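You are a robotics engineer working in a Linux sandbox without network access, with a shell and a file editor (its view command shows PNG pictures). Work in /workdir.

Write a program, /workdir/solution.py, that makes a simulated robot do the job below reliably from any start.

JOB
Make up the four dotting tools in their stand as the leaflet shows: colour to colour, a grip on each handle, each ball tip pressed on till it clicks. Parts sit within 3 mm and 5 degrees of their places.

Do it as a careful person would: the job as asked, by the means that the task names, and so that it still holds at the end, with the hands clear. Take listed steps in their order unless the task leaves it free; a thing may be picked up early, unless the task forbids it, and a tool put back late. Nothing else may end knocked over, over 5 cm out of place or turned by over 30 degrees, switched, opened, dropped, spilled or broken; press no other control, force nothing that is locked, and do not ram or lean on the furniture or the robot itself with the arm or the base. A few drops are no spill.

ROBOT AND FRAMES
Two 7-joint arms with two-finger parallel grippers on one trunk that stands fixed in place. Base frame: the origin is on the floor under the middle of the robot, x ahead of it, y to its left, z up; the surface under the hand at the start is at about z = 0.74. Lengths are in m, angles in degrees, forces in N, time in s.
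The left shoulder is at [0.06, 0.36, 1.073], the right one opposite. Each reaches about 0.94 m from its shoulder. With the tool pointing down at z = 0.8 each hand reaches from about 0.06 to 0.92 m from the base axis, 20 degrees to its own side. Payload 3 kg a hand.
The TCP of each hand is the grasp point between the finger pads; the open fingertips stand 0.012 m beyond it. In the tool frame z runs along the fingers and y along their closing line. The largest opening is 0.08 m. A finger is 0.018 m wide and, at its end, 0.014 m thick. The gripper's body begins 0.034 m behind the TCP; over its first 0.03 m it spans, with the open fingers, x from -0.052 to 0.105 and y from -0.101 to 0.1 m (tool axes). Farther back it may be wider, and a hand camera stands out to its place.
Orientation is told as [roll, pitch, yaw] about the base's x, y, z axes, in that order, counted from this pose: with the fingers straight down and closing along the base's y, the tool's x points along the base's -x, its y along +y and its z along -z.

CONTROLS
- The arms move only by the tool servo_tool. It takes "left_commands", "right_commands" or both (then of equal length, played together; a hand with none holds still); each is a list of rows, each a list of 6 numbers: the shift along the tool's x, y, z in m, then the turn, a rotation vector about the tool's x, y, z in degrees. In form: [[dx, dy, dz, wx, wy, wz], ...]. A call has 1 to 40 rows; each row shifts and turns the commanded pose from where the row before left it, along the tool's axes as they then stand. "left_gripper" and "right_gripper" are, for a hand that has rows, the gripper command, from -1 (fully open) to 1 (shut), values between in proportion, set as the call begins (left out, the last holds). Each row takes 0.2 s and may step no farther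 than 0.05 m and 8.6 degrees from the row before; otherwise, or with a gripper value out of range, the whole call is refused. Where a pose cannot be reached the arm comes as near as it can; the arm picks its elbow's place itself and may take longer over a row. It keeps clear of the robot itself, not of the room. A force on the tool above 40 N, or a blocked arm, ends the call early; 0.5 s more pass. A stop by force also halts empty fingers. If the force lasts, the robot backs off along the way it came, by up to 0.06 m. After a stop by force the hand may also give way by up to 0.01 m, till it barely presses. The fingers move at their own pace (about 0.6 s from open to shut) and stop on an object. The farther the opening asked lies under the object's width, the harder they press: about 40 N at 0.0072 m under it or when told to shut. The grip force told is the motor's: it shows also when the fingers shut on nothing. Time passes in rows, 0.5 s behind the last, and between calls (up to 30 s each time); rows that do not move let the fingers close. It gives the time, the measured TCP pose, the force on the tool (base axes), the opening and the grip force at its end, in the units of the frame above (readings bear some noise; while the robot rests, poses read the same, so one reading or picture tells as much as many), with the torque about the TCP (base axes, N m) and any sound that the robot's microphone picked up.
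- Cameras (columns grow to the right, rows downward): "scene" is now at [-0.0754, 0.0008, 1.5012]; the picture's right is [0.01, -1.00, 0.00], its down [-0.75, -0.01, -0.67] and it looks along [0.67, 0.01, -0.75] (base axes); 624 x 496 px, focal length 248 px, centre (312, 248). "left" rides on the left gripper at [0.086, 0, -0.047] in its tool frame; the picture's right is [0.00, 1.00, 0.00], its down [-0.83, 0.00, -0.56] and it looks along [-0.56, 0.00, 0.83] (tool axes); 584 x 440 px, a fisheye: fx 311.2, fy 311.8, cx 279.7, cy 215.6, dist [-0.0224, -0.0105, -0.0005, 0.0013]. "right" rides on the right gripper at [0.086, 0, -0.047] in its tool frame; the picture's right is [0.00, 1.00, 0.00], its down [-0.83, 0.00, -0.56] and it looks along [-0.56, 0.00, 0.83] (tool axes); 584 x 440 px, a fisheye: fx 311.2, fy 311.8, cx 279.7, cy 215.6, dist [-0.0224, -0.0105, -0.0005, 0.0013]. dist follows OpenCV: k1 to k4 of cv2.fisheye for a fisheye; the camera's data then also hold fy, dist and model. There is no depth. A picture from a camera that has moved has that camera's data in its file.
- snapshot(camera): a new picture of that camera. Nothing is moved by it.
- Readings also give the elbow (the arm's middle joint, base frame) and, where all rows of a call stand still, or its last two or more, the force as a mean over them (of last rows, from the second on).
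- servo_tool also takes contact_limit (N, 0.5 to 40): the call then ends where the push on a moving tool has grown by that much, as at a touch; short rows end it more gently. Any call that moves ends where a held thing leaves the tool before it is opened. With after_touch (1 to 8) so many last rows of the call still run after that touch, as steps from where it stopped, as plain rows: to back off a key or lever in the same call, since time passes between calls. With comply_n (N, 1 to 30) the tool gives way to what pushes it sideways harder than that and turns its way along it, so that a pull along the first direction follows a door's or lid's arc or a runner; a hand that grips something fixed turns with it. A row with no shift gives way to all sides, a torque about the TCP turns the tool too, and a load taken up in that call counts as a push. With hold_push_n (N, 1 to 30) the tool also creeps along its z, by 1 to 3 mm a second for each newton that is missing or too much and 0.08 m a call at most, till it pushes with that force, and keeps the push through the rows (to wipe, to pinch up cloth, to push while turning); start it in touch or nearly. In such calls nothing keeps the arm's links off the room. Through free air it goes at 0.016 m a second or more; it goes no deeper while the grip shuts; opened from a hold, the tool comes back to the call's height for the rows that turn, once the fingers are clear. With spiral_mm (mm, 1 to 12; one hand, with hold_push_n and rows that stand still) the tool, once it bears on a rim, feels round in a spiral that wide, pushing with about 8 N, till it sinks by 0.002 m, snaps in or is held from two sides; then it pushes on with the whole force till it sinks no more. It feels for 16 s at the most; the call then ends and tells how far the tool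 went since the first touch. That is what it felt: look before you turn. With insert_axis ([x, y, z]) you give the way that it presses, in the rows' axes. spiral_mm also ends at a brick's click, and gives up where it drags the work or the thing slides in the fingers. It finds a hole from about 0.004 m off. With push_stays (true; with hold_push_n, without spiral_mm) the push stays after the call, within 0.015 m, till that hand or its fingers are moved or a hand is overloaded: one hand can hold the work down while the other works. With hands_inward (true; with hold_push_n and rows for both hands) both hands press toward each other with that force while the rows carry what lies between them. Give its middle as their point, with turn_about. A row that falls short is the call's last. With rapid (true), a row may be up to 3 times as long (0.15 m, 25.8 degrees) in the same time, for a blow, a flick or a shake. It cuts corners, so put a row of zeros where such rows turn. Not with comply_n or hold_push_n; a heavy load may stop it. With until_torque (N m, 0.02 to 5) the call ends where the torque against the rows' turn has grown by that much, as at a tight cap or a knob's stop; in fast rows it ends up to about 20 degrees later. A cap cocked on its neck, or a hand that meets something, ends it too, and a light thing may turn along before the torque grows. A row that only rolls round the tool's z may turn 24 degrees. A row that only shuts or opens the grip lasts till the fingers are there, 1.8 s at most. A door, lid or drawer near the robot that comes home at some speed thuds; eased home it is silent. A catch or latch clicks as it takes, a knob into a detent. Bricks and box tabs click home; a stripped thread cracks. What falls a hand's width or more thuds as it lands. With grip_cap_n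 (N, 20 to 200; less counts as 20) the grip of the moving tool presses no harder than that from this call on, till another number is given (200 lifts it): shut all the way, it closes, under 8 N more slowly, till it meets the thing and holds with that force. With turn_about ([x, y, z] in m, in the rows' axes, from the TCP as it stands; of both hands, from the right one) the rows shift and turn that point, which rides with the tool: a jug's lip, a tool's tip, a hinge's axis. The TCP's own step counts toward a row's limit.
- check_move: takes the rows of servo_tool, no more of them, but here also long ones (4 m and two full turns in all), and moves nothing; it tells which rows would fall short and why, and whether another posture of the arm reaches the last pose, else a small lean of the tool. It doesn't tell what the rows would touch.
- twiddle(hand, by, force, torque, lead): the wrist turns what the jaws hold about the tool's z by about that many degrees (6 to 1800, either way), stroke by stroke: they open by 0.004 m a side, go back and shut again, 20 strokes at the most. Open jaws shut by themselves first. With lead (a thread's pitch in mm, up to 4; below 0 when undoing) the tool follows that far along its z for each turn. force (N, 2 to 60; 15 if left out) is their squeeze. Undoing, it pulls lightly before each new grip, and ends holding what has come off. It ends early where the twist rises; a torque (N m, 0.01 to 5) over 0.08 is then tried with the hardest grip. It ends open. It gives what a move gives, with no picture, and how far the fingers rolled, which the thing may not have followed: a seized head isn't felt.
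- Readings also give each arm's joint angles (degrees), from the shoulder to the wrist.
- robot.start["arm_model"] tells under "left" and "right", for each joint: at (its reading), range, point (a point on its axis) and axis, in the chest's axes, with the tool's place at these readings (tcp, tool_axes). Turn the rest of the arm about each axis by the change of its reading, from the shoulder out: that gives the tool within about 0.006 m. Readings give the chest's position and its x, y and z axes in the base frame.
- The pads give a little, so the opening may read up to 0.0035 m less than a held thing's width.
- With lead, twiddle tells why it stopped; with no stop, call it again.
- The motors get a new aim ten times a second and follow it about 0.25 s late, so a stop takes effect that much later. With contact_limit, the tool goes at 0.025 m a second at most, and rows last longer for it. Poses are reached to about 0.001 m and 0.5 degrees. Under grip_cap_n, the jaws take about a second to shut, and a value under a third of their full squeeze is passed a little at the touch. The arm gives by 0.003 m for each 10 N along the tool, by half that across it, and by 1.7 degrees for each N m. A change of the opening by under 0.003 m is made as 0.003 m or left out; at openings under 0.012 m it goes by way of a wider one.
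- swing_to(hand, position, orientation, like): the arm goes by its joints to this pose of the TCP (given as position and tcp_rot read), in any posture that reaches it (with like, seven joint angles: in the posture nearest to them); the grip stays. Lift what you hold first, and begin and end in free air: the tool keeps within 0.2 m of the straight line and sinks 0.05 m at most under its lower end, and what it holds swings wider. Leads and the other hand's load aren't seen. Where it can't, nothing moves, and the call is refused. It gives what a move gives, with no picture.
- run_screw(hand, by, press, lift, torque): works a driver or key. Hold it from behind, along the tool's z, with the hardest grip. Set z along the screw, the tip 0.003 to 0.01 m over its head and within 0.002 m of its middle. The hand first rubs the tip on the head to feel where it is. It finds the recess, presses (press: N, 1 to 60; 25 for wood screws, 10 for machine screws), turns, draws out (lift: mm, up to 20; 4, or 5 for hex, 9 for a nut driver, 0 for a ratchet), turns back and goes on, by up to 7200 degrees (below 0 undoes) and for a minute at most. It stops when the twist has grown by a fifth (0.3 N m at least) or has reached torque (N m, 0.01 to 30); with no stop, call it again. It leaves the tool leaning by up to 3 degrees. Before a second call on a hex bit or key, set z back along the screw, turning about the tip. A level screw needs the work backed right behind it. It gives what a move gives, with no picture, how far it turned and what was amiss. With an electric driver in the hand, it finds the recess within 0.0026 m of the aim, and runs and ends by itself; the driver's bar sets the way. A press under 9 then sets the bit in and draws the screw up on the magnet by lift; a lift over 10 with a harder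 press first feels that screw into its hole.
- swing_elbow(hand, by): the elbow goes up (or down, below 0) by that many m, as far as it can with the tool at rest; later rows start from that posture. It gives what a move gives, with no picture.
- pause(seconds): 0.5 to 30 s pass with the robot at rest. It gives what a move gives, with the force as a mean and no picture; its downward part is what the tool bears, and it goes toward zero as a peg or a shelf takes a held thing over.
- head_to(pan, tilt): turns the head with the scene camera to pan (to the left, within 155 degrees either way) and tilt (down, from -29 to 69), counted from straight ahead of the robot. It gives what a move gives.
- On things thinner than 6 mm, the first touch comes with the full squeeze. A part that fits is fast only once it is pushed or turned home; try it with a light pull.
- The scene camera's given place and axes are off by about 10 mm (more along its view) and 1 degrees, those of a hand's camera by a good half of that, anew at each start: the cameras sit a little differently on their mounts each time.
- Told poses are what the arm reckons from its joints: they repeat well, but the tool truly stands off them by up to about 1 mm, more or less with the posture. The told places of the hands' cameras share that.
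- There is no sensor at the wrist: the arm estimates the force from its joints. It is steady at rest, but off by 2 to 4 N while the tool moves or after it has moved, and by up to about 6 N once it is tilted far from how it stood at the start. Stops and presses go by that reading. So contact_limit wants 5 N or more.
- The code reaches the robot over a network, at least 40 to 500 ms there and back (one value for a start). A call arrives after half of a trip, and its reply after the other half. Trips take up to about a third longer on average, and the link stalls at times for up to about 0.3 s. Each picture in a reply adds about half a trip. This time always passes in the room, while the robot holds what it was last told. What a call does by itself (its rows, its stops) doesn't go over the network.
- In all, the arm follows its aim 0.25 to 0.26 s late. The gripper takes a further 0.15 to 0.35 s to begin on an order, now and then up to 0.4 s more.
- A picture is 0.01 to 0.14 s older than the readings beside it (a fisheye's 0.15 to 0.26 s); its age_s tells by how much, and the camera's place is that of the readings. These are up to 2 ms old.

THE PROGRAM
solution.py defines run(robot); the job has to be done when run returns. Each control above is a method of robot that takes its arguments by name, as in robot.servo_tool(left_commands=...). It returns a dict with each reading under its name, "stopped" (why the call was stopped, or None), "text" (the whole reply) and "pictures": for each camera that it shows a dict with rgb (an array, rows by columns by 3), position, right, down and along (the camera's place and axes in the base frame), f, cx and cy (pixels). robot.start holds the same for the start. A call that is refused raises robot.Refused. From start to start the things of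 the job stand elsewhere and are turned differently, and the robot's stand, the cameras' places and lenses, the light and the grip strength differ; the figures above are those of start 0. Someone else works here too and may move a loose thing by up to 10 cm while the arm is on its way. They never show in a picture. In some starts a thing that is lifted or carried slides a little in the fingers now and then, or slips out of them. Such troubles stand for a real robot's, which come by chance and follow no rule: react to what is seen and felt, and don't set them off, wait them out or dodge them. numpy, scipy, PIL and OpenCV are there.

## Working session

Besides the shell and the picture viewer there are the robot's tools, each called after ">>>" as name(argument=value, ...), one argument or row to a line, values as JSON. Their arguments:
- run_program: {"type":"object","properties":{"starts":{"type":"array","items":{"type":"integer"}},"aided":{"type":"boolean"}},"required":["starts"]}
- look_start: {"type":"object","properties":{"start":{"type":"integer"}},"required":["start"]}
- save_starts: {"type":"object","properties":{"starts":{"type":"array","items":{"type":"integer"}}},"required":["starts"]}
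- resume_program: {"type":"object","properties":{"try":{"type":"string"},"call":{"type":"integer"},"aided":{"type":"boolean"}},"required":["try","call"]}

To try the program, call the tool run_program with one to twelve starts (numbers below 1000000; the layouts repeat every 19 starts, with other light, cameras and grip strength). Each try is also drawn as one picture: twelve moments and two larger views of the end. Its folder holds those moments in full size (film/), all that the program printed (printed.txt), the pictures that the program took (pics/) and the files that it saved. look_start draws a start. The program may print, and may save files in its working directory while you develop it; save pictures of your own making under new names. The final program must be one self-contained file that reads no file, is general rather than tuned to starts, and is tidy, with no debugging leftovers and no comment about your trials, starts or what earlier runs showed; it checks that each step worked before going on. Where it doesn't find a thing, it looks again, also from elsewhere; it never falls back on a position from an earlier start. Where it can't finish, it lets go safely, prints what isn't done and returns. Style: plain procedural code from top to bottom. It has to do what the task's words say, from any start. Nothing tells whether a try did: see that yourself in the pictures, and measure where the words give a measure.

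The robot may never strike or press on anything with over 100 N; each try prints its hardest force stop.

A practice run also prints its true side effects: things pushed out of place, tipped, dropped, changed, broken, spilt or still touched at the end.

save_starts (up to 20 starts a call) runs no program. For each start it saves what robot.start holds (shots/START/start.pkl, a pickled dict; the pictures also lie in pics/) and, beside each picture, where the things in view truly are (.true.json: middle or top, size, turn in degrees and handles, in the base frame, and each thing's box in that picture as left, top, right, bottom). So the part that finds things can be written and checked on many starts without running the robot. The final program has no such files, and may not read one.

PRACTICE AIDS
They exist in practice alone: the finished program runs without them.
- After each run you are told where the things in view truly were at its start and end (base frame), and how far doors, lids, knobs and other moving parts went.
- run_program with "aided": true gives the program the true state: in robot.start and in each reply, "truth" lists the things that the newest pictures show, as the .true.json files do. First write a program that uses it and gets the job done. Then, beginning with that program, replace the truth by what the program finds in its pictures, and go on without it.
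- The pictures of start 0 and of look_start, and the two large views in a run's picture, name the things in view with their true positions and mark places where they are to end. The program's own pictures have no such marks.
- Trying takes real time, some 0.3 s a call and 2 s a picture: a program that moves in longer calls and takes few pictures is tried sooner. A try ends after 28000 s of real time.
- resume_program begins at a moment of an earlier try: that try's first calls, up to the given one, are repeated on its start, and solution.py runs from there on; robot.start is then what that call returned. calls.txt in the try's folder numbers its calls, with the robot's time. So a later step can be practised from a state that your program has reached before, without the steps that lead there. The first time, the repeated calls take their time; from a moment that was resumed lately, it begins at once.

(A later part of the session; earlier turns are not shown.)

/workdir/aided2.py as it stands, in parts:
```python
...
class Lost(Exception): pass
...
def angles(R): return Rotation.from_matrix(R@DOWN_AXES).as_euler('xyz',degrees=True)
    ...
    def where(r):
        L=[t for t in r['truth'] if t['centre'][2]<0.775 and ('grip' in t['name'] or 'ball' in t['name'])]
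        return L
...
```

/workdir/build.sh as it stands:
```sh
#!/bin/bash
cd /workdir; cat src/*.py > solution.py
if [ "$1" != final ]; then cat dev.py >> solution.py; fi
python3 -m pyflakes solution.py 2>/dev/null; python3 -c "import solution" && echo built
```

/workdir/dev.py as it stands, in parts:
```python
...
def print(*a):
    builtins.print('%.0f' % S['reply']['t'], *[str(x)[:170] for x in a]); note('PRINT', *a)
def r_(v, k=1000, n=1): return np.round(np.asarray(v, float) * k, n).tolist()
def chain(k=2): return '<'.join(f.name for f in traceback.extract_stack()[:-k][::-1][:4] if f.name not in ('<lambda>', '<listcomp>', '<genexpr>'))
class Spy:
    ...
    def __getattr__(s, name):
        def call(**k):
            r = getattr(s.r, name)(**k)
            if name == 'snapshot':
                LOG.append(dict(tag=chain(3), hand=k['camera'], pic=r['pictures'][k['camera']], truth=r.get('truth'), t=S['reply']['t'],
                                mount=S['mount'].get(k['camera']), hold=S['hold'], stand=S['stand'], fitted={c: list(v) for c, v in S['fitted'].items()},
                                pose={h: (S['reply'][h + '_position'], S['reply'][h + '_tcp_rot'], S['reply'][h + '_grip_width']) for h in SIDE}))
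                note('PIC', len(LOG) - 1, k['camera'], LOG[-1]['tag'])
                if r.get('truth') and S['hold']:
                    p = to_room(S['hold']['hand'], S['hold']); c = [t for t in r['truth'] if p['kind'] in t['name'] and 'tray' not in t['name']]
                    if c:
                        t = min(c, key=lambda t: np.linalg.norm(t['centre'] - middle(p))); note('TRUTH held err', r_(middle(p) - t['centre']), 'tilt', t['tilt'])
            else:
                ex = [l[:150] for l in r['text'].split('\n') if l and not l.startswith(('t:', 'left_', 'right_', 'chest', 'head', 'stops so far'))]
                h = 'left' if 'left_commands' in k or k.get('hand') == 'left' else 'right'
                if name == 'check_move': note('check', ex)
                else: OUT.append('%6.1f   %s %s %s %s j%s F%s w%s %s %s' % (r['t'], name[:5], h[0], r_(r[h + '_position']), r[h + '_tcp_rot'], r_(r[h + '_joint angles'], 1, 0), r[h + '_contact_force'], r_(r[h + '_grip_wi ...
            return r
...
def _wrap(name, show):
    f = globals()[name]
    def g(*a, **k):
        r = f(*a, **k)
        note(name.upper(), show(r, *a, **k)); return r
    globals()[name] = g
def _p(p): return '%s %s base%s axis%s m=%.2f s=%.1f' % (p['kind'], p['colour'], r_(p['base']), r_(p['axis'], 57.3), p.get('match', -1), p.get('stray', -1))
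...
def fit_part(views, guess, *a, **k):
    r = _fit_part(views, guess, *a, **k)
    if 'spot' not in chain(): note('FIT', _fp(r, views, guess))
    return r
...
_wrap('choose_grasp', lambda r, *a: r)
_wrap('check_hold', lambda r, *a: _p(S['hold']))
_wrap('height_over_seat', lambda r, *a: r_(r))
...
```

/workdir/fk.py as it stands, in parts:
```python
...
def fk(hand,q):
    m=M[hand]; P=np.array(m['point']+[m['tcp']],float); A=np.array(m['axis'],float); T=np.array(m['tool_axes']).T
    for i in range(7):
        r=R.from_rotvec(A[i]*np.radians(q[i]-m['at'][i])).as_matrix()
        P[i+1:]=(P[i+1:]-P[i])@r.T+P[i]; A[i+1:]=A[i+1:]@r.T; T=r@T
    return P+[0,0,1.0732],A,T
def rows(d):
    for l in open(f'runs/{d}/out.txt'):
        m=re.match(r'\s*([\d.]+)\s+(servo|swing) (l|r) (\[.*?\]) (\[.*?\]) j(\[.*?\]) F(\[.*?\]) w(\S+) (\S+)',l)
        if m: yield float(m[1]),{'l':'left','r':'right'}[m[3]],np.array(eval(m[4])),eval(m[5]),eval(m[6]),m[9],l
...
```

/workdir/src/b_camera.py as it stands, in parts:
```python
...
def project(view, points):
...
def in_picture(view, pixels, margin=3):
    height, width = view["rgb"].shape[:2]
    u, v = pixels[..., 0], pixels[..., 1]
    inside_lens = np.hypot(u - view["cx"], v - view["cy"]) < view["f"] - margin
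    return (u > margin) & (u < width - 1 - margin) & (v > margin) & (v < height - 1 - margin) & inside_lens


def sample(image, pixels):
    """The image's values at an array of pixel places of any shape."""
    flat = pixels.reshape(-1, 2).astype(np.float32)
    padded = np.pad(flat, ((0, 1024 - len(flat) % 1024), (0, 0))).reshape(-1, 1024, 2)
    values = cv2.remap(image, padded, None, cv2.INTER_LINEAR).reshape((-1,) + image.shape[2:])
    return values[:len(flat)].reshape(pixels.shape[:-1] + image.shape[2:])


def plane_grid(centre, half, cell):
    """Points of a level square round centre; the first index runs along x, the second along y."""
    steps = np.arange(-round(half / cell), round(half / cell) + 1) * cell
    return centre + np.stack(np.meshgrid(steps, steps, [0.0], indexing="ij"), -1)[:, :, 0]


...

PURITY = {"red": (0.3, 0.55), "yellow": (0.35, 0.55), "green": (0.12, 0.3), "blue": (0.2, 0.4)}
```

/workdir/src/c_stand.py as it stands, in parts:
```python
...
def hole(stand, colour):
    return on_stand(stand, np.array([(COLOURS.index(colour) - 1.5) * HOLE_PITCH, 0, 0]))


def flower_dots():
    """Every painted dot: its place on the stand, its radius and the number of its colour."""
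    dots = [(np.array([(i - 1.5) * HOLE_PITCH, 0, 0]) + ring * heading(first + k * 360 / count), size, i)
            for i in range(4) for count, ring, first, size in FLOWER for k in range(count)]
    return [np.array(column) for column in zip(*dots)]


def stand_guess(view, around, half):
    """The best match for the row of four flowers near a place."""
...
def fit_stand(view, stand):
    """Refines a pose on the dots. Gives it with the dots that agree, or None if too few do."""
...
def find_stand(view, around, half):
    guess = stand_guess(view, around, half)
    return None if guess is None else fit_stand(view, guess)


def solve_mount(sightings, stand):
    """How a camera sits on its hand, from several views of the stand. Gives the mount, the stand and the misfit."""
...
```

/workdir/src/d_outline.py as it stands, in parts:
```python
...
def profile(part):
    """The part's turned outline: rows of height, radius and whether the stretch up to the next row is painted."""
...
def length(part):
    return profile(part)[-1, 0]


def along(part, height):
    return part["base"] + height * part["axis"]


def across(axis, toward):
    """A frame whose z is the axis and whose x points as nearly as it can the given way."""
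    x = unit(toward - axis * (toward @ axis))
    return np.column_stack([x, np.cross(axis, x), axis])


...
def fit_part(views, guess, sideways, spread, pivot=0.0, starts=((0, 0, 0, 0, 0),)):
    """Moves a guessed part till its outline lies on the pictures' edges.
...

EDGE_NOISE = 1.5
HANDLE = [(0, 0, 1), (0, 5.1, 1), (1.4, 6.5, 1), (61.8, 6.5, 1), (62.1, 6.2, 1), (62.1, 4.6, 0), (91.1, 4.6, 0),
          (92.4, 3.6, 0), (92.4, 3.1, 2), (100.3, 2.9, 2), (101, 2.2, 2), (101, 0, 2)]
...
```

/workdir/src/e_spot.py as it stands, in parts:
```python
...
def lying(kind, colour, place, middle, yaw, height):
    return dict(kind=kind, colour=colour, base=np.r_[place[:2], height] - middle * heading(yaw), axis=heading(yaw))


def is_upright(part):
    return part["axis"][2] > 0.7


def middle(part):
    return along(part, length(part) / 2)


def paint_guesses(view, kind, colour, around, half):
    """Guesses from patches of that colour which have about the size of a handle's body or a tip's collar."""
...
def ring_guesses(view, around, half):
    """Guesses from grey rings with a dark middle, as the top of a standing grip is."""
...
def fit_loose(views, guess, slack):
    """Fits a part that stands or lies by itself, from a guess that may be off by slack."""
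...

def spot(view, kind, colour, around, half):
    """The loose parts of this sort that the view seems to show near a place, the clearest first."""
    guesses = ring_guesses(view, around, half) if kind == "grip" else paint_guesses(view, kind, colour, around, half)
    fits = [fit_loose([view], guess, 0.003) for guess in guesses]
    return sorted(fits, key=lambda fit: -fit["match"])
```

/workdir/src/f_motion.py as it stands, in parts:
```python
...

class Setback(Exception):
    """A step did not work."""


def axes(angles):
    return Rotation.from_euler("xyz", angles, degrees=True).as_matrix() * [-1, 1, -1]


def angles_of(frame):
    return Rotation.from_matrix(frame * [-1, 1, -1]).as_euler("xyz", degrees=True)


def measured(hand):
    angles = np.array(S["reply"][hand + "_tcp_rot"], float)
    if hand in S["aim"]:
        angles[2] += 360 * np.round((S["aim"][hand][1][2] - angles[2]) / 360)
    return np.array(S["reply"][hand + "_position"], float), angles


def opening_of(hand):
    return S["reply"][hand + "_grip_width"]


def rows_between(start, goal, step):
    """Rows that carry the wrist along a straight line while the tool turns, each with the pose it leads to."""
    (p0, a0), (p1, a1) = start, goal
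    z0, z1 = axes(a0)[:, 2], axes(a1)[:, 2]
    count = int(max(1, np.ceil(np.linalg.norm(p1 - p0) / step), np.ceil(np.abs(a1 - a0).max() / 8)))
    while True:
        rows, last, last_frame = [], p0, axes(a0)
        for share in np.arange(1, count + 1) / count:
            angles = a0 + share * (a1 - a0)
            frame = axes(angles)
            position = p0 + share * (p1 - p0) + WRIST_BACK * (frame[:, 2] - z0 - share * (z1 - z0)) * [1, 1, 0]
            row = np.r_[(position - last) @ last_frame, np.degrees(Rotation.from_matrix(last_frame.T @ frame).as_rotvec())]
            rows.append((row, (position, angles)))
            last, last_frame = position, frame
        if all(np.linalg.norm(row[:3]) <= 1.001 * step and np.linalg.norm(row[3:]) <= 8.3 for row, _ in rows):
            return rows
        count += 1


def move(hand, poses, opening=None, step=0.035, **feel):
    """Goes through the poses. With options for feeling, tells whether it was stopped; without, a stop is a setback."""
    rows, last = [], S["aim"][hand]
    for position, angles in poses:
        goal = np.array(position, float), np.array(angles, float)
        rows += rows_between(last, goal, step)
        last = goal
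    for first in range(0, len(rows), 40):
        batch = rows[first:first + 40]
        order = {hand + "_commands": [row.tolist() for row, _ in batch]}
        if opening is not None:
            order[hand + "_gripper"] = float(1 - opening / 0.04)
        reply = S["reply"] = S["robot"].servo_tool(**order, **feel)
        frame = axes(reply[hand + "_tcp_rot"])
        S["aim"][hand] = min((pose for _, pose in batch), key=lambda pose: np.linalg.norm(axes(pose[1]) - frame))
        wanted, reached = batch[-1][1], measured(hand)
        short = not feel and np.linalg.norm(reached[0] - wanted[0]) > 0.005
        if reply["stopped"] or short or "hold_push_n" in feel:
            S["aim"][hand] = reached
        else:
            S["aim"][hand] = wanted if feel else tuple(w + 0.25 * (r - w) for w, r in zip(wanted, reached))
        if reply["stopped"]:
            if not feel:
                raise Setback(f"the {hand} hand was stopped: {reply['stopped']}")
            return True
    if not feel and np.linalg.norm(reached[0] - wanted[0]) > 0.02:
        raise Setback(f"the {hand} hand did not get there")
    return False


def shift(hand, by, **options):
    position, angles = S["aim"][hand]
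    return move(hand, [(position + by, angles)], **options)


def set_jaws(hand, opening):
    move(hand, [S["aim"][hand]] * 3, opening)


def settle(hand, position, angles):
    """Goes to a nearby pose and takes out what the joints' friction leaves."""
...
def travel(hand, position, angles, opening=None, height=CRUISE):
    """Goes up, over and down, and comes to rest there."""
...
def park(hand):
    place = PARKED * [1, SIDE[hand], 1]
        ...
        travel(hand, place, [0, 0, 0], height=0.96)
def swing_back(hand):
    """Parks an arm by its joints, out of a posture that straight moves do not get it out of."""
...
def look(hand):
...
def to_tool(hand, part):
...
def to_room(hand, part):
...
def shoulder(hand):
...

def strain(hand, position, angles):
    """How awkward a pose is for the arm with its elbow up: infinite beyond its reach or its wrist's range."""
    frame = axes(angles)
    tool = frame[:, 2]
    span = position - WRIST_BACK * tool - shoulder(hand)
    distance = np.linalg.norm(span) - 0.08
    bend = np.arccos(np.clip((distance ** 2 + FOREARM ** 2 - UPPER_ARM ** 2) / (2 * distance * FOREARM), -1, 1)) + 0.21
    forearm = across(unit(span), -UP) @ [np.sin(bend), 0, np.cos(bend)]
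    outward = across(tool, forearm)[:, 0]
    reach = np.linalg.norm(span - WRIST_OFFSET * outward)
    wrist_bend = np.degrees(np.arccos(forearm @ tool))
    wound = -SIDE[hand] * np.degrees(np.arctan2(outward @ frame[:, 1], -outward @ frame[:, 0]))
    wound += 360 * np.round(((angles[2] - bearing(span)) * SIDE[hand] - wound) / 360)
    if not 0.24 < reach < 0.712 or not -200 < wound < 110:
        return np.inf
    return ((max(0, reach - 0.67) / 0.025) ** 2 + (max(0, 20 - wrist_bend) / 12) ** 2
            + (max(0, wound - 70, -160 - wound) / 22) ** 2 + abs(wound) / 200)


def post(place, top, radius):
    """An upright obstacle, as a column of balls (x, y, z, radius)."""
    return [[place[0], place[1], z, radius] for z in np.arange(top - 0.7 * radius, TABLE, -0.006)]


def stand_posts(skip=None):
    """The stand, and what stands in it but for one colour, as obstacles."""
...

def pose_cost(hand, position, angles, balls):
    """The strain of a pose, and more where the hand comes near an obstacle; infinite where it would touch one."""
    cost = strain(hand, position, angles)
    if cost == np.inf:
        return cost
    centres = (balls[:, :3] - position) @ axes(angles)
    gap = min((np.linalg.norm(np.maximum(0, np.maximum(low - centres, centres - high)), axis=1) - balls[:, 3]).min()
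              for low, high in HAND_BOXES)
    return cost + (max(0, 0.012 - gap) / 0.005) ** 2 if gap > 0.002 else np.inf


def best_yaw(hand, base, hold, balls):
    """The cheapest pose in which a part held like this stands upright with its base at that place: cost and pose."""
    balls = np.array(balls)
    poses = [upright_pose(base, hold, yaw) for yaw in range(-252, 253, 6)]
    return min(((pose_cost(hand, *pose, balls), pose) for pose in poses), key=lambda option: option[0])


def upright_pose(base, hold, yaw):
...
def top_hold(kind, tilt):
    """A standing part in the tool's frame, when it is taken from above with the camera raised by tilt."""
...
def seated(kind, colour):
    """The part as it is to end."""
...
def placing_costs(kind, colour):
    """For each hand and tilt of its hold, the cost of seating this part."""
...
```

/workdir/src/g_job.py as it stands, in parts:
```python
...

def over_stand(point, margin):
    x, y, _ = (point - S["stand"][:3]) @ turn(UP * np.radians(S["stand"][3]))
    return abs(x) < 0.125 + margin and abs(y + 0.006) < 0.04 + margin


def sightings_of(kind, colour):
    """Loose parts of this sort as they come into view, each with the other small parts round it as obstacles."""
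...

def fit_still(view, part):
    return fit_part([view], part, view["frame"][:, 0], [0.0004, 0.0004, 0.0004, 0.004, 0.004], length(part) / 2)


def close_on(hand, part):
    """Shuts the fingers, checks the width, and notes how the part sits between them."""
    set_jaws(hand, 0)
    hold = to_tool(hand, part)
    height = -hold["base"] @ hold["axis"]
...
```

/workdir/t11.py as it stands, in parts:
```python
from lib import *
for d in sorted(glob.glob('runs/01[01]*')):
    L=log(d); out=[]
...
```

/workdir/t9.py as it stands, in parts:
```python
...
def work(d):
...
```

```bash
cd /workdir; cp -r src src_v1; cat > src/a_head.py <<'E'
"""Makes up four dotting tools in their stand: handles first, then grips, then ball tips.

Everything is found with the hands' cameras, which are first calibrated on the dots painted on the stand.
"""
import itertools

import cv2
import numpy as np
from scipy.optimize import least_squares
from scipy.spatial.transform import Rotation

UP = np.array([0.0, 0.0, 1.0])
TABLE = 0.74
SIDE = {"left": 1, "right": -1}
OTHER = {"left": "right", "right": "left"}
KINDS = ["handle", "grip", "tip"]
COLOURS = ["red", "yellow", "green", "blue"]
PURITY = {"red": (0.3, 0.55), "yellow": (0.35, 0.55), "green": (0.12, 0.3), "blue": (0.2, 0.4)}

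# The stand: four holes in a row, each in a painted flower of dots (count, ring radius, first angle, dot radius).
STAND_TOP = 0.778
HOLE_PITCH = 0.06
FLOWER = [(12, 0.0115, 0, 0.0024), (12, 0.0185, 15, 0.0038)]

# The parts' turned outlines in mm: height, radius, and the surface up to the next row (1 is paint).
HANDLE = [(0, 0, 1), (0, 5.1, 1), (1.4, 6.5, 1), (61.8, 6.5, 1), (62.1, 6.2, 1), (62.1, 4.6, 0), (91.1, 4.6, 0),
          (92.4, 3.6, 0), (92.4, 3.1, 2), (100.3, 2.9, 2), (101, 2.2, 2), (101, 0, 2)]
GRIP = [(0, 0, 2), (0, 4.9, 0), (0, 8.8, 0), (28.8, 8.8, 0), (28.8, 4.9, 2), (28.8, 0, 2)]
TIP = [(0, 0, 2), (0, 3.5, 1), (0, 7.1, 1), (16.6, 7.1, 1), (16.6, 6.2, 0), (23, 2.0, 0), (33.7, 1.0, 0)]
TIP_STEM = 33.8
BALL_RADIUS = {"red": 1.5, "yellow": 2.5, "green": 4, "blue": 6}

# Over the stand's top: where a part's lower end sits, and where it meets its hole or pin.
SEAT = {"handle": -0.028, "grip": 0.034, "tip": 0.064}
ENTRY = {"handle": 0.0, "grip": 0.073, "tip": 0.073}
# Over a part's lower end: where it is held standing, and where it is held lying.
GRASP_HEIGHT = {"handle": 0.08, "grip": 0.021, "tip": 0.015}
BODY_GRASP = 0.032
# The share of a part's outline that shows in a clear view of it, and in a poor one.
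CLEAR = {"handle": 0.35, "grip": 0.35, "tip": 0.22}
FAINT = {"handle": 0.2, "grip": 0.22, "tip": 0.11}
EDGE_NOISE = 1.5

# The arm's links, and boxes round the hand in the tool's frame.
UPPER_ARM, FOREARM, WRIST_OFFSET, WRIST_BACK = 0.3266, 0.3928, 0.088, 0.207
HAND_BOXES = np.array([((-0.02, -0.103, -0.1), (0.02, 0.103, -0.034)),
                       ((-0.053, -0.017, -0.087), (-0.02, 0.017, -0.046)),
                       ((0.02, -0.022, -0.075), (0.105, 0.022, -0.034)),
                       ((-0.05, -0.05, -0.25), (0.05, 0.05, -0.1)),
                       ((-0.011, -0.046, -0.034), (0.011, 0.046, -0.008)),
                       ((-0.009, -0.031, -0.008), (0.009, 0.031, 0.012))])
HAND_CORNERS = np.array([corner for box in HAND_BOXES for corner in itertools.product(*box.T)])

# The window on the right: how near the hand may come to its sill and its frame, and the elbow to either.
SILL_Y, SILL_TOP, WINDOW_Y, ELBOW_Y = -0.495, 0.86, -0.54, -0.44

OPEN = 0.03
CRUISE = 0.93
PARKED = np.array([0.52, 0.39, 1.0])
PARKED_JOINTS = [0, -6, 0, 138, 0, 48, 0]
TILTS = [0, 10, 20, 30, 40]
RELAY_COST = 8
LOOKOUTS = np.array([(x, y) for x in (0.54, 0.74) for y in (-0.34, -0.12, 0.12, 0.38)])

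S = {}


class Setback(Exception):
    """A step did not work."""


def unit(v):
    return v / (np.linalg.norm(v, axis=-1, keepdims=True) + 1e-12)


def turn(rotation_vector):
    return cv2.Rodrigues(np.asarray(rotation_vector, float))[0]


def heading(degrees):
    return np.array([np.cos(np.radians(degrees)), np.sin(np.radians(degrees)), 0.0])


def bearing(v):
    return np.degrees(np.arctan2(v[1], v[0]))


def apart(a, b):
    """The distance between two places, seen from above."""
    return np.linalg.norm(a[:2] - b[:2])

E
python3 - <<'E'
import re
p='/workdir/src/b_camera.py'; s=open(p).read(); s=s[:s.index('\nPURITY =')]+'\n'; open(p,'w').write(s)
p='/workdir/src/d_outline.py'; s=open(p).read(); s=s[:s.index('\nEDGE_NOISE =')]
s+='''

def fit_still(view, part):
    """Tells how well one view shows a part just where it is thought to be."""
    spread = [0.0004, 0.0004, 0.0004, 0.004, 0.004]
    return fit_part([view], part, view["frame"][:, 0], spread, length(part) / 2)["match"]

'''
open(p,'w').write(s)
p='/workdir/src/c_stand.py'; s=open(p).read()
s=s.replace('''def flower_dots():''','''def over_stand(point, margin):
    x, y, _ = (point - S["stand"][:3]) @ turn(UP * np.radians(S["stand"][3]))
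    return abs(x) < 0.125 + margin and abs(y + 0.006) < 0.04 + margin


def flower_dots():''')
open(p,'w').write(s.rstrip('\n')+'\n\n')
p='/workdir/src/e_spot.py'; s=open(p).read(); s=s[:s.index('def spot(')]
s+='''def spot(views, kind, colour, around, half):
    """The loose parts of this sort near a place that all the views agree on."""
    glimpses = [fit_loose([view], guess, 0.003) for view in views for guess in
                (ring_guesses(view, around, half) if kind == "grip" else paint_guesses(view, kind, colour, around, half))]
    parts = []
    for glimpse in sorted(glimpses, key=lambda glimpse: -glimpse["match"]):
        if glimpse["match"] > FAINT[kind] and all(apart(middle(glimpse), middle(part)) > 0.025 for part in parts):
            part = fit_loose(views, glimpse, 0.003)
            matches = [fit_still(view, part) for view in views]
            if max(matches) > CLEAR[kind] and min(matches) > FAINT[kind] and not over_stand(middle(part), 0):
                parts.append(part)
    return parts

'''
open(p,'w').write(s)

p='/workdir/src/f_motion.py'; s=open(p).read()
s=s.replace('''class Setback(Exception):
    """A step did not work."""


''','')
s=s.replace('''        frame = axes(reply[hand + "_tcp_rot"])
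''','''        S["clicks"] += "heard: snap" in reply["text"]
        frame = axes(reply[hand + "_tcp_rot"])
''')
s=s.replace('''def rows_between(''','''def push_on(hand):
    return S["reply"][hand + "_contact_force"][2]


def rows_between(''')
a=s.index('def strain('); b=s.index('def post(')
s=s[:a]+'''def strain(hand, position, angles):
    """How awkward a pose is for the arm: infinite beyond its reach, its wrist's range or the room beside it."""
    frame = axes(angles)
    tool = frame[:, 2]
    span = position - WRIST_BACK * tool - shoulder(hand)
    distance = np.linalg.norm(span) - 0.08
    bend = np.arccos(np.clip((distance ** 2 + FOREARM ** 2 - UPPER_ARM ** 2) / (2 * distance * FOREARM), -1, 1))
    plane = across(unit(span), -UP)
    forearm = plane @ [np.sin(bend + 0.21), 0, np.cos(bend + 0.21)]
    outward = across(tool, forearm)[:, 0]
    reach = np.linalg.norm(span - WRIST_OFFSET * outward)
    wrist_bend = np.degrees(np.arccos(forearm @ tool))
    wound = -SIDE[hand] * np.degrees(np.arctan2(outward @ frame[:, 1], -outward @ frame[:, 0]))
    wound += 360 * np.round(((angles[2] - bearing(span)) * SIDE[hand] - wound) / 360)
    swivel = np.interp(wound, [-170, -130, -80, -30], [70, 45, 30, 12]) + 45 * max(0, tool @ plane[:, 1]) * (wound < 0)
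    elbow = shoulder(hand) + plane @ [0, -FOREARM * np.sin(bend) * np.sin(np.radians(swivel)), distance - FOREARM * np.cos(bend)]
    if not 0.24 < reach < 0.712 or not -200 < wound < 110 or position[1] * SIDE[hand] < -0.18:
        return np.inf
    return ((max(0, reach - 0.67) / 0.025) ** 2 + (max(0, 20 - wrist_bend) / 12) ** 2
            + (max(0, wound - 70, -160 - wound) / 22) ** 2 + abs(wound) / 200 + (max(0, ELBOW_Y - elbow[1]) / 0.008) ** 2)


'''+s[b:]
a=s.index('def pose_cost('); b=s.index('def best_yaw(')
s=s[:a]+'''def room_cost(position, frame):
    """How near the hand comes to the window, or to the leaflet that leans back somewhere behind the stand."""
    x, y, z = (position + HAND_CORNERS @ frame.T).T
    window = (np.where(z < SILL_TOP, SILL_Y, WINDOW_Y) - y).max()
    foot = max(hole(S["stand"], colour)[0] for colour in COLOURS) + 0.075
    leaflet = np.where(np.abs(y) < 0.28, x - foot - 0.5 * (z - TABLE), 0).max()
    return (max(0, window) / 0.012) ** 2 + min(3, (max(0, leaflet) / 0.015) ** 2)


def pose_cost(hand, position, angles, balls):
    """The strain of a pose, and more near an obstacle or near a pose that failed; infinite where it would touch."""
    cost, frame = strain(hand, position, angles), axes(angles)
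    if cost == np.inf:
        return cost
    centres = (balls[:, :3] - position) @ frame
    gap = min((np.linalg.norm(np.maximum(0, np.maximum(low - centres, centres - high)), axis=1) - balls[:, 3]).min()
              for low, high in HAND_BOXES)
    cost += sum(2 for place, turned in S["failed"] if apart(place, position) < 0.02 and np.linalg.norm(axes(turned) - frame) < 0.6)
    return cost + room_cost(position, frame) + (max(0, 0.012 - gap) / 0.005) ** 2 if gap > 0.002 else np.inf


'''+s[b:]
open(p,'w').write(s.rstrip('\n')+'\n\n')
E
cat > t12.py <<'E'
from lib import *
import fk as F, inspect
src=open('src/f_motion.py').read(); a=src.index('def strain('); b=src.index('    if not 0.24 < reach')
exec(src[a:b].replace('def strain','def elb')+'    return elbow[1],wound,swivel\n')
R=[]
for d in sorted(glob.glob('runs/01[01]*')):
    for t,h,p,a,q,tag,l in F.rows(d[5:]):
        if h!='right': continue
        P,A,T=F.fk(h,q); a=np.array(a)
        if q[6]<-100 and a[2]<0: a[2]+=360
        R.append((P[3][1],)+elb(h,p/1000,a)+(q[6],t))
R=np.array(R); d=R[:,0]-R[:,1]
print(np.percentile(d,[0,1,10,50,90,100])*1000)
np.set_printoptions(precision=3)
print(R[np.argsort(d)[:40:4]]); print(R[np.argsort(R[:,1])[:60:6]])
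E
python3 t12.py
```

```text
[-47.52  -9.76   3.69  43.1  111.04 246.79]
[[ -0.334  -0.286  26.794  12.     43.    197.5  ]
 [ -0.316  -0.285  27.095  12.     48.    204.4  ]
 [ -0.24   -0.22   -2.099  12.073   4.    227.7  ]
 [ -0.273  -0.256  -1.991  12.081  10.    815.4  ]
 [ -0.255  -0.242  10.8    12.     16.    580.   ]
 [ -0.228  -0.216   4.384  12.     12.     33.3  ]
 [ -0.253  -0.242  28.151  12.     33.    769.3  ]
 [ -0.234  -0.225   3.595  12.      9.     32.8  ]
 [ -0.226  -0.217  21.039  12.     25.    818.5  ]
 [ -0.26   -0.251  -3.991  12.      3.     35.1  ]]
[[  -0.324   -0.571 -128.644   74.415 -116.     149.1  ]
 [  -0.339   -0.537  -32.145   43.902  -23.     118.2  ]
 [  -0.349   -0.534  -31.875   44.269  -22.     225.   ]
 [  -0.347   -0.531  -31.345   43.474  -22.     170.8  ]
 [  -0.323   -0.523  -36.965   44.863  -26.      65.4  ]
 [  -0.326   -0.519  -36.624   45.071  -26.      65.   ]
 [  -0.327   -0.516  -36.058   44.834  -26.     118.5  ]
 [  -0.342   -0.513  -29.078   43.513  -20.      70.3  ]
 [  -0.499   -0.511 -121.099   72.597  -49.     243.2  ]
 [  -0.316   -0.511  -38.589   45.296  -28.     165.6  ]]
```

```bash
cd /workdir; sed -i 's/\* (wound < 0)$/* (wound < -60)/' src/f_motion.py; cat > src/g_job.py <<'E'

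# ---------------------------------------------------------------- finding things

def within_reach(hand, place, reach):
    way = (place - shoulder(hand))[:2]
    return place[:2] - unit(way) * max(0, np.linalg.norm(way) - reach)


def lookouts(near):
    """Pairs of views over the table: first over that place, then ever farther from it."""
    first = np.clip(near[:2], LOOKOUTS.min(0), LOOKOUTS.max(0) + [0.1, 0])
    for place in [first] + sorted(LOOKOUTS, key=lambda place: apart(place, near)):
        hand = "left" if place[1] > 0 else "right"
        if S["hold"] and place[1] * SIDE[S["hold"]["hand"]] > -0.1:
            hand = S["hold"]["hand"]
        park(OTHER[hand])
        views = []
        for offset in SIDE[hand] * np.array([(0.02, 0.055), (-0.02, -0.055)]):
            position = np.r_[within_reach(hand, np.r_[np.minimum(place + offset, 0.76), 0], 0.73), 0.98 if S["hold"] else 0.96]
            travel(hand, position, [0, 15, 0], height=0.96)
            views.append(look(hand))
        yield views, place


def view_stand_from(hand, place, swing, aside, height):
    """A view of the stand from about over that place, with the hand turned by swing and set aside."""
    park(OTHER[hand])
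    yaw = bearing(place - shoulder(hand))
    position = within_reach(hand, place, 0.75) + aside * heading(yaw + 90)[:2]
    travel(hand, np.r_[position, height], [0, 0, yaw + swing], height=height)
    return look(hand)


def search_stand(hand, near):
    for views, place in lookouts(near):
        for view in views:
            guess = stand_guess(view, place, 0.35)
            if guess is not None:
                found = find_stand(view_stand_from(hand, guess[:3], 0, 0, 0.98 if S["hold"] else CRUISE), guess, 0.15)
                if found:
                    S["stand"] = found[0]
                    return
    raise Setback("the stand is not to be found")


def track_stand(view):
    found = fit_stand(view, S["stand"]) or find_stand(view, S["stand"], 0.25)
    if found:
        S["stand"] = found[0]
    return bool(found)


def calibrate(hand):
    """Learns from the stand's dots how this hand's camera sits on its mount."""
    for _ in range(3):
        sightings = []
        for swing, aside in ((-65, 0), (0, 0.05), (0, -0.05), (65, 0)):
            view = view_stand_from(hand, S["stand"][:3], swing, aside, 0.9)
            found = find_stand(view, S["stand"], 0.25)
            if found:
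                sightings.append((view, found[1], found[2]))
        if len(sightings) == 4:
            mount, stand, misfit = solve_mount(sightings, found[0])
            if misfit < 0.6:
                S["mount"][hand], S["stand"] = mount, stand
                return
        search_stand(hand, S["stand"][:3])
    raise Setback(f"the {hand} camera's views of the stand do not agree")


def sightings_of(kind, colour):
    """Loose parts of this sort as they come into view, each with the small parts round it as obstacles."""
    near = S["seen"][kind]
    for views, place in lookouts(near):
        for part in sorted(spot(views, kind, colour, place, 0.24), key=lambda part: apart(middle(part), near)):
            sorts = [("grip", None)] + [("tip", other) for other in COLOURS]
            others = [other for sort in sorts for other in spot(views, *sort, middle(part), 0.13)
                      if apart(middle(other), middle(part)) > 0.012]
            yield part, [ball for other in others for ball in post(other["base"], along(other, length(other))[2], 0.008)]


# ---------------------------------------------------------------- picking up

def lying_grasp(part, yaw):
    position = along(part, BODY_GRASP)
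    return np.r_[position[:2], max(position[2] + 0.0035, TABLE + 0.014)], np.array([0, 0, yaw])


def grasp_pose(part, tilt, yaw):
    if is_upright(part):
        return upright_pose(part["base"], top_hold(part["kind"], tilt), yaw)
    return lying_grasp(part, yaw + (bearing(part["axis"]) - yaw + 180) % 360 - 180)


def choose_grasp(part, colour, balls):
    """The hand, tilt and yaw that take this part most cheaply toward its seat."""
    placing, balls = placing_costs(part["kind"], colour), balls + stand_posts()
    options = []
    for hand in SIDE:
        if is_upright(part):
            for tilt in TILTS:
                cost, pose = best_yaw(hand, part["base"], top_hold(part["kind"], tilt), balls)
                options.append((cost + min(placing[hand, tilt], RELAY_COST + tilt / 15), hand, tilt, pose[1][2]))
        else:
            onward = min([RELAY_COST] + [placing[OTHER[hand], tilt] for tilt in TILTS])
            for yaw in bearing(part["axis"]) + np.array([-360, 0, 360]):
                options.append((pose_cost(hand, *lying_grasp(part, yaw), np.array(balls)) + onward, hand, 0, yaw))
    cost, *grasp = min(options)
    return grasp if cost < np.inf else None


def take(hand, part, tilt, yaw):
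    """Comes down on a sighted part, measuring it on the way, and lifts it."""
    kind = part["kind"]
    park(OTHER[hand])
    position, angles = grasp_pose(part, tilt, yaw)
    travel(hand, np.r_[position[:2], max(0.905, position[2] + 0.1)], angles, OPEN)
    views = [look(hand)]
    move(hand, [(position + UP * 0.05, angles)] * 2, step=0.025)
    views.append(look(hand))
    part = fit_loose(views, part, 0.002)
    if fit_still(views[-1], part) < FAINT[kind] or part["stray"] > 5:
        raise Setback(f"the {kind} is no longer where it was seen")
    position, angles = grasp_pose(part, tilt, yaw)
    settle(hand, position + UP * 0.04, angles)
    shift(hand, position - measured(hand)[0], step=0.005, contact_limit=10)
    if measured(hand)[0][2] - position[2] > 0.003:
        raise Setback(f"the hand met something beside the {kind}")
    views.append(look(hand))
    part = fit_loose(views, part, 0.001)
    if fit_still(views[-1], part) < FAINT[kind]:
        raise Setback(f"the {kind} is not between the fingers")
    close_on(hand, part)
    shift(hand, UP * 0.05, step=0.02)
    check_hold(look(hand))


def close_on(hand, part):
    """Shuts the fingers, checks the width, and notes how the part sits between them."""
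    set_jaws(hand, 0)
    hold = to_tool(hand, part)
    height = -hold["base"] @ hold["axis"]
    width = 2 * np.interp(min(height, 0.01) if part["kind"] == "tip" else height, *profile(part)[:, :2].T)
    if not width - 0.003 < opening_of(hand) < width + 0.001:
        set_jaws(hand, OPEN)
        raise Setback(f"the fingers missed the {part['kind']}")
    grasped, axis = along(hold, height) * [1, 0, 1], unit(hold["axis"] * [1, 0, 1])
    S["hold"] = dict(kind=part["kind"], colour=part["colour"], hand=hand, base=grasped - height * axis, axis=axis,
                     width=opening_of(hand), grasped=height)


def pick_up(kind, colour):
    for part, balls in sightings_of(kind, None if kind == "grip" else colour):
        grasp = choose_grasp(part, colour, balls)
        if grasp:
            S["seen"][kind] = middle(part)
            return take(grasp[0], part, *grasp[1:])
    raise Setback(f"no {kind} was found that a hand can take")


def check_hold(view):
    """Measures the held part again, and follows it if it has slid."""
    hold = S["hold"]
    hand = hold["hand"]
    if opening_of(hand) < 0.001:
        raise Setback(f"the {hold['kind']} has slipped out")
    part, pivot = to_room(hand, hold), -hold["base"] @ hold["axis"]
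    closing = axes(measured(hand)[1])[:, 1]
    sideways, down = np.cross(closing, part["axis"]), -across(closing, UP)[:, 0]
    fits = [fit_part([view], part, sideways, [0.0003, 0.0012, 0.0003, 0.006, 0.005], pivot)]
    for drop in np.arange(-0.003, 0.022, 0.003):
        slid = dict(part, base=part["base"] + drop * down)
        fit = fit_part([view], slid, sideways, [0.0005, 0.0012, 0.0015, 0.02, 0.005], pivot - drop * down @ part["axis"])
        fits.append(dict(fit, match=fit["match"] - 0.06))
    nudges = [sign * np.eye(5)[k] for k in (0, 2, 3) for sign in (-1, 1)] + [np.zeros(5)]
    fit = fit_part([view], part, sideways, [0.003, 0.0012, 0.004, 0.1, 0.01], pivot, nudges)
    fits.append(dict(fit, match=fit["match"] - 0.16))
    S["hold"] = to_tool(hand, max(fits, key=lambda fit: fit["match"]))


def holds_well():
    """Whether the held part still sits deep enough between the pads to be seated."""
    hold = S["hold"]
    slid = -hold["base"] @ hold["axis"] - hold["grasped"]
    return (not hold.get("doubted") and abs(opening_of(hold["hand"]) - hold["width"]) < 0.0015
            and slid < {"handle": 0.025, "grip": 0.011, "tip": 0.005}[hold["kind"]])


# ---------------------------------------------------------------- passing a part on

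def hand_over(tilt):
    """One hand holds a handle out by its body, pin toward the other hand, which takes it by the neck.

    The right hand holds it out almost level, which keeps its elbow away from the window.
    """
    giver = S["hold"]["hand"]
    taker = OTHER[giver]
    meeting, offered = ((0, CRUISE), [0, -45, -90]) if giver == "left" else ((0.04, 1.0), [0, -10, 90])
    park(taker)
    travel(giver, np.r_[np.clip(S["stand"][0] - 0.1, 0.5, 0.62), meeting], offered)
    check_hold(look(giver))
    part = to_room(giver, S["hold"])
    angles = angles_of(across(-part["axis"], -heading(0)) @ turn([0, np.radians(tilt), 0]))
    travel(taker, along(part, 0.2), angles, OPEN, height=0.96)
    views = []
    for gap, slack in ((0.055, 0.003), (0.025, 0.001), (0, 0.001)):
        pose = along(part, GRASP_HEIGHT["handle"] + gap), angles
        move(taker, [pose, pose], step=0.02)
        views.append(look(taker))
        nudges = [np.zeros(5)] + [sign * np.eye(5)[k] for k in range(3) for sign in (-1, 1)]
        part = fit_part(views, part, heading(0), [slack, slack, slack, 0.008, 0.015], 0.06, nudges)
        if part["match"] < CLEAR["handle"] or opening_of(giver) < 0.001:
            raise Setback("the handle is not where it was held out")
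    close_on(taker, part)
    set_jaws(giver, 0.035)
    shift(giver, -0.06 * axes(offered)[:, 2])
    check_hold(look(taker))
    park(giver)


def free_spot(hands, half):
    """A bare patch of the table near the stand that these hands reach."""
    for views, place in lookouts(np.array([S["stand"][0] - 0.06, 0.0])):
        options = []
        for x, y in itertools.product(np.arange(-0.18, 0.03, 0.02) + S["stand"][0], np.arange(-0.24, 0.25, 0.02)):
            spot_at = np.array([x, y, TABLE])
            cost = sum(min(strain(hand, spot_at + UP * 0.02, [0, tilt, 0]) for tilt in (0, -15)) for hand in hands)
            if cost < np.inf and not over_stand(spot_at, 0.075):
                for view in views:
                    pixels = project(view, plane_grid(spot_at, half, 0.002))
                    patch = cv2.medianBlur(np.log(sample(view["rgb"], pixels) + 8), 5)
                    edges = cv2.morphologyEx(patch, cv2.MORPH_GRADIENT, np.ones((3, 3))).max(2) > 0.12
                    cost += 50 * (edges | ~in_picture(view, pixels)).mean()
                options.append((cost, x, y))
        if options:
            return np.r_[min(options)[1:], TABLE]
    raise Setback("there is no free spot on the table")


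def set_down(hands):
    """Puts the held part on the table, where these hands can take it."""
    hand = S["hold"]["hand"]
    place = free_spot(hands, 0.065 if S["hold"]["kind"] == "handle" else 0.045)
    check_hold(look(hand))
    hold = S["hold"]
    if abs(hold["axis"][2]) > 0.5:
        position, angles = best_yaw(hand, place, hold, stand_posts())[1]
    else:
        position, angles = place + [-0.018, 0, 0.012], np.zeros(3)
    travel(hand, position + UP * 0.025, angles)
    if not shift(hand, -UP * 0.04, step=0.003, contact_limit=6):
        raise Setback("the table is not felt under the hand")
    S["seen"][hold["kind"]] = place
    let_go(hand)


def let_go(hand):
    set_jaws(hand, OPEN)
    S["hold"] = None
    position, angles = S["aim"][hand]
    move(hand, [(position + UP * 0.06, angles)] * 2, step=0.02)


# ---------------------------------------------------------------- seating a part

def fit_in_stand(views, kind, colour):
    """Fits a part where it should sit in the stand, with the play that it has there."""
    part = seated(kind, colour)
    if kind == "handle":
        return fit_part(views, part, heading(0), [0.0004, 0.0004, 0.001, 0.012, 0.012], 0.014)
    nudges = [(0, 0, k, 0, 0) for k in (0, 1, 2)]
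    return fit_part(views, part, heading(0), [0.001, 0.001, 0.0025, 0.01, 0.01], 0, nudges)


def shows_seated(views, kind, colour):
    track_stand(views[-1])
    fit = fit_in_stand(views, kind, colour)
    return fit["match"] > FAINT[kind] * 1.3 and abs((fit["base"] - seated(kind, colour)["base"])[2]) < 0.003


def views_of_hole(colour):
    place = hole(S["stand"], colour)
    hand = "left" if place[1] > 0 else "right"
    return [view_stand_from(hand, place, swing, 0, CRUISE) for swing in (-40, 40)]


def height_over_seat(hand, colour):
    return (to_room(hand, S["hold"])["base"] - seated(S["hold"]["kind"], colour)["base"])[2]


def line_up(hand, colour, yaw):
    """Brings the held part just over its hole or pin, by what the camera shows of both."""
    kind, views = S["hold"]["kind"], []
    while len(views) < 2:
        before = hole(S["stand"], colour)
        base = before + UP * (ENTRY[kind] + 0.02 if views else 0.12)
        position, angles = upright_pose(base, S["hold"], yaw)
        if views:
            move(hand, [(np.r_[position[:2], S["aim"][hand][0][2]], angles), (position, angles), (position, angles)], step=0.025)
        else:
            travel(hand, position, angles, height=max(CRUISE, position[2]))
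        views.append(look(hand))
        check_hold(views[-1])
        if not holds_well():
            raise Setback(f"the {kind} has slid in the fingers")
        if not track_stand(views[-1]) and len(views) == 1:
            search_stand(hand, before)
            views = []
        if apart(hole(S["stand"], colour), before) > 0.012:
            raise Setback("the stand has been moved")
    target = hole(S["stand"], colour)
    if kind != "handle":
        below = fit_in_stand(views, KINDS[KINDS.index(kind) - 1], colour)
        if below["match"] < FAINT[below["kind"]]:
            raise Setback(f"the {colour} {below['kind']} does not show in the stand")
        target = np.r_[along(below, length(below))[:2], target[2]]
    settle(hand, *upright_pose(target + UP * (ENTRY[kind] + 0.004), S["hold"], yaw))


def feel_for_hole(hand):
    axis = -axes(S["aim"][hand][1])[2]
    move(hand, [S["aim"][hand]] * 3, hold_push_n=8, spiral_mm=4, insert_axis=axis.tolist())


def slide_home(hand, colour):
    """Lowers a handle into its hole or a grip down a handle's neck, till it rests."""
    for attempt in range(4):
        if attempt == 2:
            feel_for_hole(hand)
        else:
            shift(hand, -UP * (height_over_seat(hand, colour) + 0.005), step=0.004, contact_limit=8)
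        if height_over_seat(hand, colour) < 0.004:
            return
    raise Setback(f"the {S['hold']['kind']} does not go down")


def press_home(hand, colour):
    """Sets a tip on its pin and presses it on, little by little, till it clicks."""
    clicks, unloaded = S["clicks"], push_on(hand)
    shift(hand, -UP * (height_over_seat(hand, colour) + 0.003), step=0.004, contact_limit=8)
    for attempt, limit in enumerate((13, 16, 22)):
        if S["clicks"] == clicks and (attempt or height_over_seat(hand, colour) > 0.007):
            feel_for_hole(hand)
        for _ in range(10):
            if S["clicks"] > clicks:
                return
            if push_on(hand) - unloaded > limit:
                break
            shift(hand, -UP * 0.002, step=0.002, grip_cap_n=200)
        shift(hand, UP * 0.004, grip_cap_n=200)
    S["hold"]["doubted"] = True
    raise Setback("the tip does not click")


def seat(colour, yaw):
    hand, kind = S["hold"]["hand"], S["hold"]["kind"]
    park(OTHER[hand])
    line_up(hand, colour, yaw)
    if kind == "tip":
        press_home(hand, colour)
    else:
        slide_home(hand, colour)
    let_go(hand)
    if not shows_seated([look(hand)], kind, colour):
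        raise Setback(f"the {kind} does not show in its place")


# ---------------------------------------------------------------- the job

def bring(kind, colour):
    """Takes a part from wherever it is, passing it on as needed, and seats it."""
    for _ in range(8):
        hold = S["hold"]
        if not hold:
            pick_up(kind, colour)
            continue
        hand = hold["hand"]
        if not holds_well():
            set_down([hand])
            continue
        if abs(hold["axis"][2]) > 0.5:
            cost, pose = best_yaw(hand, seated(kind, colour)["base"], hold, stand_posts(colour))
            if cost < 2 * RELAY_COST:
                return seat(colour, pose[1][2])
        else:
            placing = placing_costs(kind, colour)
            cost, tilt = min((placing[OTHER[hand], tilt], tilt) for tilt in TILTS)
            if cost < RELAY_COST:
                hand_over(tilt)
                continue
        set_down(list(SIDE))
    raise Setback(f"neither hand can bring the {kind} to its place")


def recover():
    """After a setback: frees the hands and notes what they still hold."""
    S["reply"] = S["robot"].pause(seconds=1.5)
    if S["hold"] and opening_of(S["hold"]["hand"]) < 0.001:
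        S["hold"] = None
    for hand in sorted(SIDE, key=lambda hand: bool(S["hold"]) and hand == S["hold"]["hand"]):
        position, angles = S["aim"][hand]
        try:
            if not S["hold"] or S["hold"]["hand"] != hand:
                set_jaws(hand, OPEN)
            if apart(position, PARKED * [1, SIDE[hand], 1]) > 0.02 or position[2] < 0.9:
                S["failed"].append((position, angles))
                shift(hand, -0.04 * axes(angles)[:, 2] if position[2] > 0.9 else UP * 0.04, step=0.01)
            park(hand)
        except (Setback, S["robot"].Refused):
            swing_back(hand)


def fit_on(kind, colour):
    S["failed"], in_hand = [], False
    for _ in range(7):
        try:
            if not (in_hand and not S["hold"] and shows_seated(views_of_hole(colour), kind, colour)):
                bring(kind, colour)
            S["fitted"][colour].append(kind)
            return
        except (Setback, S["robot"].Refused) as setback:
            print(f"{colour} {kind}: {setback}")
            in_hand = in_hand or any(over_stand(measured(hand)[0], 0.01) for hand in SIDE)
            recover()
    if S["hold"]:
        set_down([S["hold"]["hand"]])


def run(robot):
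    S.clear()
    S.update(robot=robot, reply=robot.start, aim={}, hold=None, stand=None, clicks=0, failed=[],
             mount={hand: np.zeros(6) for hand in SIDE}, fitted={colour: [] for colour in COLOURS})
    for hand in SIDE:
        S["aim"][hand] = measured(hand)
    try:
        for hand in ("right", "left"):
            park(hand)
        search_stand("left", np.array([0.66, 0.05]))
        for hand in SIDE:
            calibrate(hand)
        S["seen"] = {kind: np.array([S["stand"][0] - 0.06, 0.28 if kind == "handle" else -0.28]) for kind in KINDS}
        for step, kind in enumerate(KINDS):
            for colour in sorted(COLOURS, key=lambda colour: -apart(hole(S["stand"], colour), shoulder("right"))):
                if len(S["fitted"][colour]) == step:
                    fit_on(kind, colour)
    except (Setback, robot.Refused) as setback:
        print("Stopped:", setback)
    recover()
    missing = [f"{colour} {kind}" for colour in COLOURS for kind in KINDS if kind not in S["fitted"][colour]]
    print("Not done: " + ", ".join(missing) if missing else "All four tools are made up.")
E
python3 - <<'E'
p='/workdir/dev.py'; s=open(p).read()
s=s.replace("if 'spot' not in chain(): note","if not any(f.name in ('spot', 'check_hold') for f in traceback.extract_stack()): note")
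s=s.replace("_wrap('check_hold', lambda r, *a: _p(S['hold']))","_wrap('check_hold', lambda r, *a: _p(S['hold']) + ' slid %.1f' % (1000 * (-S['hold']['base'] @ S['hold']['axis'] - S['hold']['grasped'])))")
s=s.replace("""if name == 'check_move'""","""if h == 'right': ex += ['ELBOW %.3f' % r['right_elbow'][1]] * (r['right_elbow'][1] < -0.41)
                if name == 'check_move'""")
open(p,'w').write(s)
E
./build.sh
```

```text
built
```

```bash
cd /workdir; python3 - <<'E'
p='/workdir/src/g_job.py'; s=open(p).read()
s=s.replace("""            search_stand(hand, before)
            views = []
""","""            search_stand(hand, before)
""").replace('in_hand','brought')
open(p,'w').write(s)
E
./build.sh
```

```text
built
```

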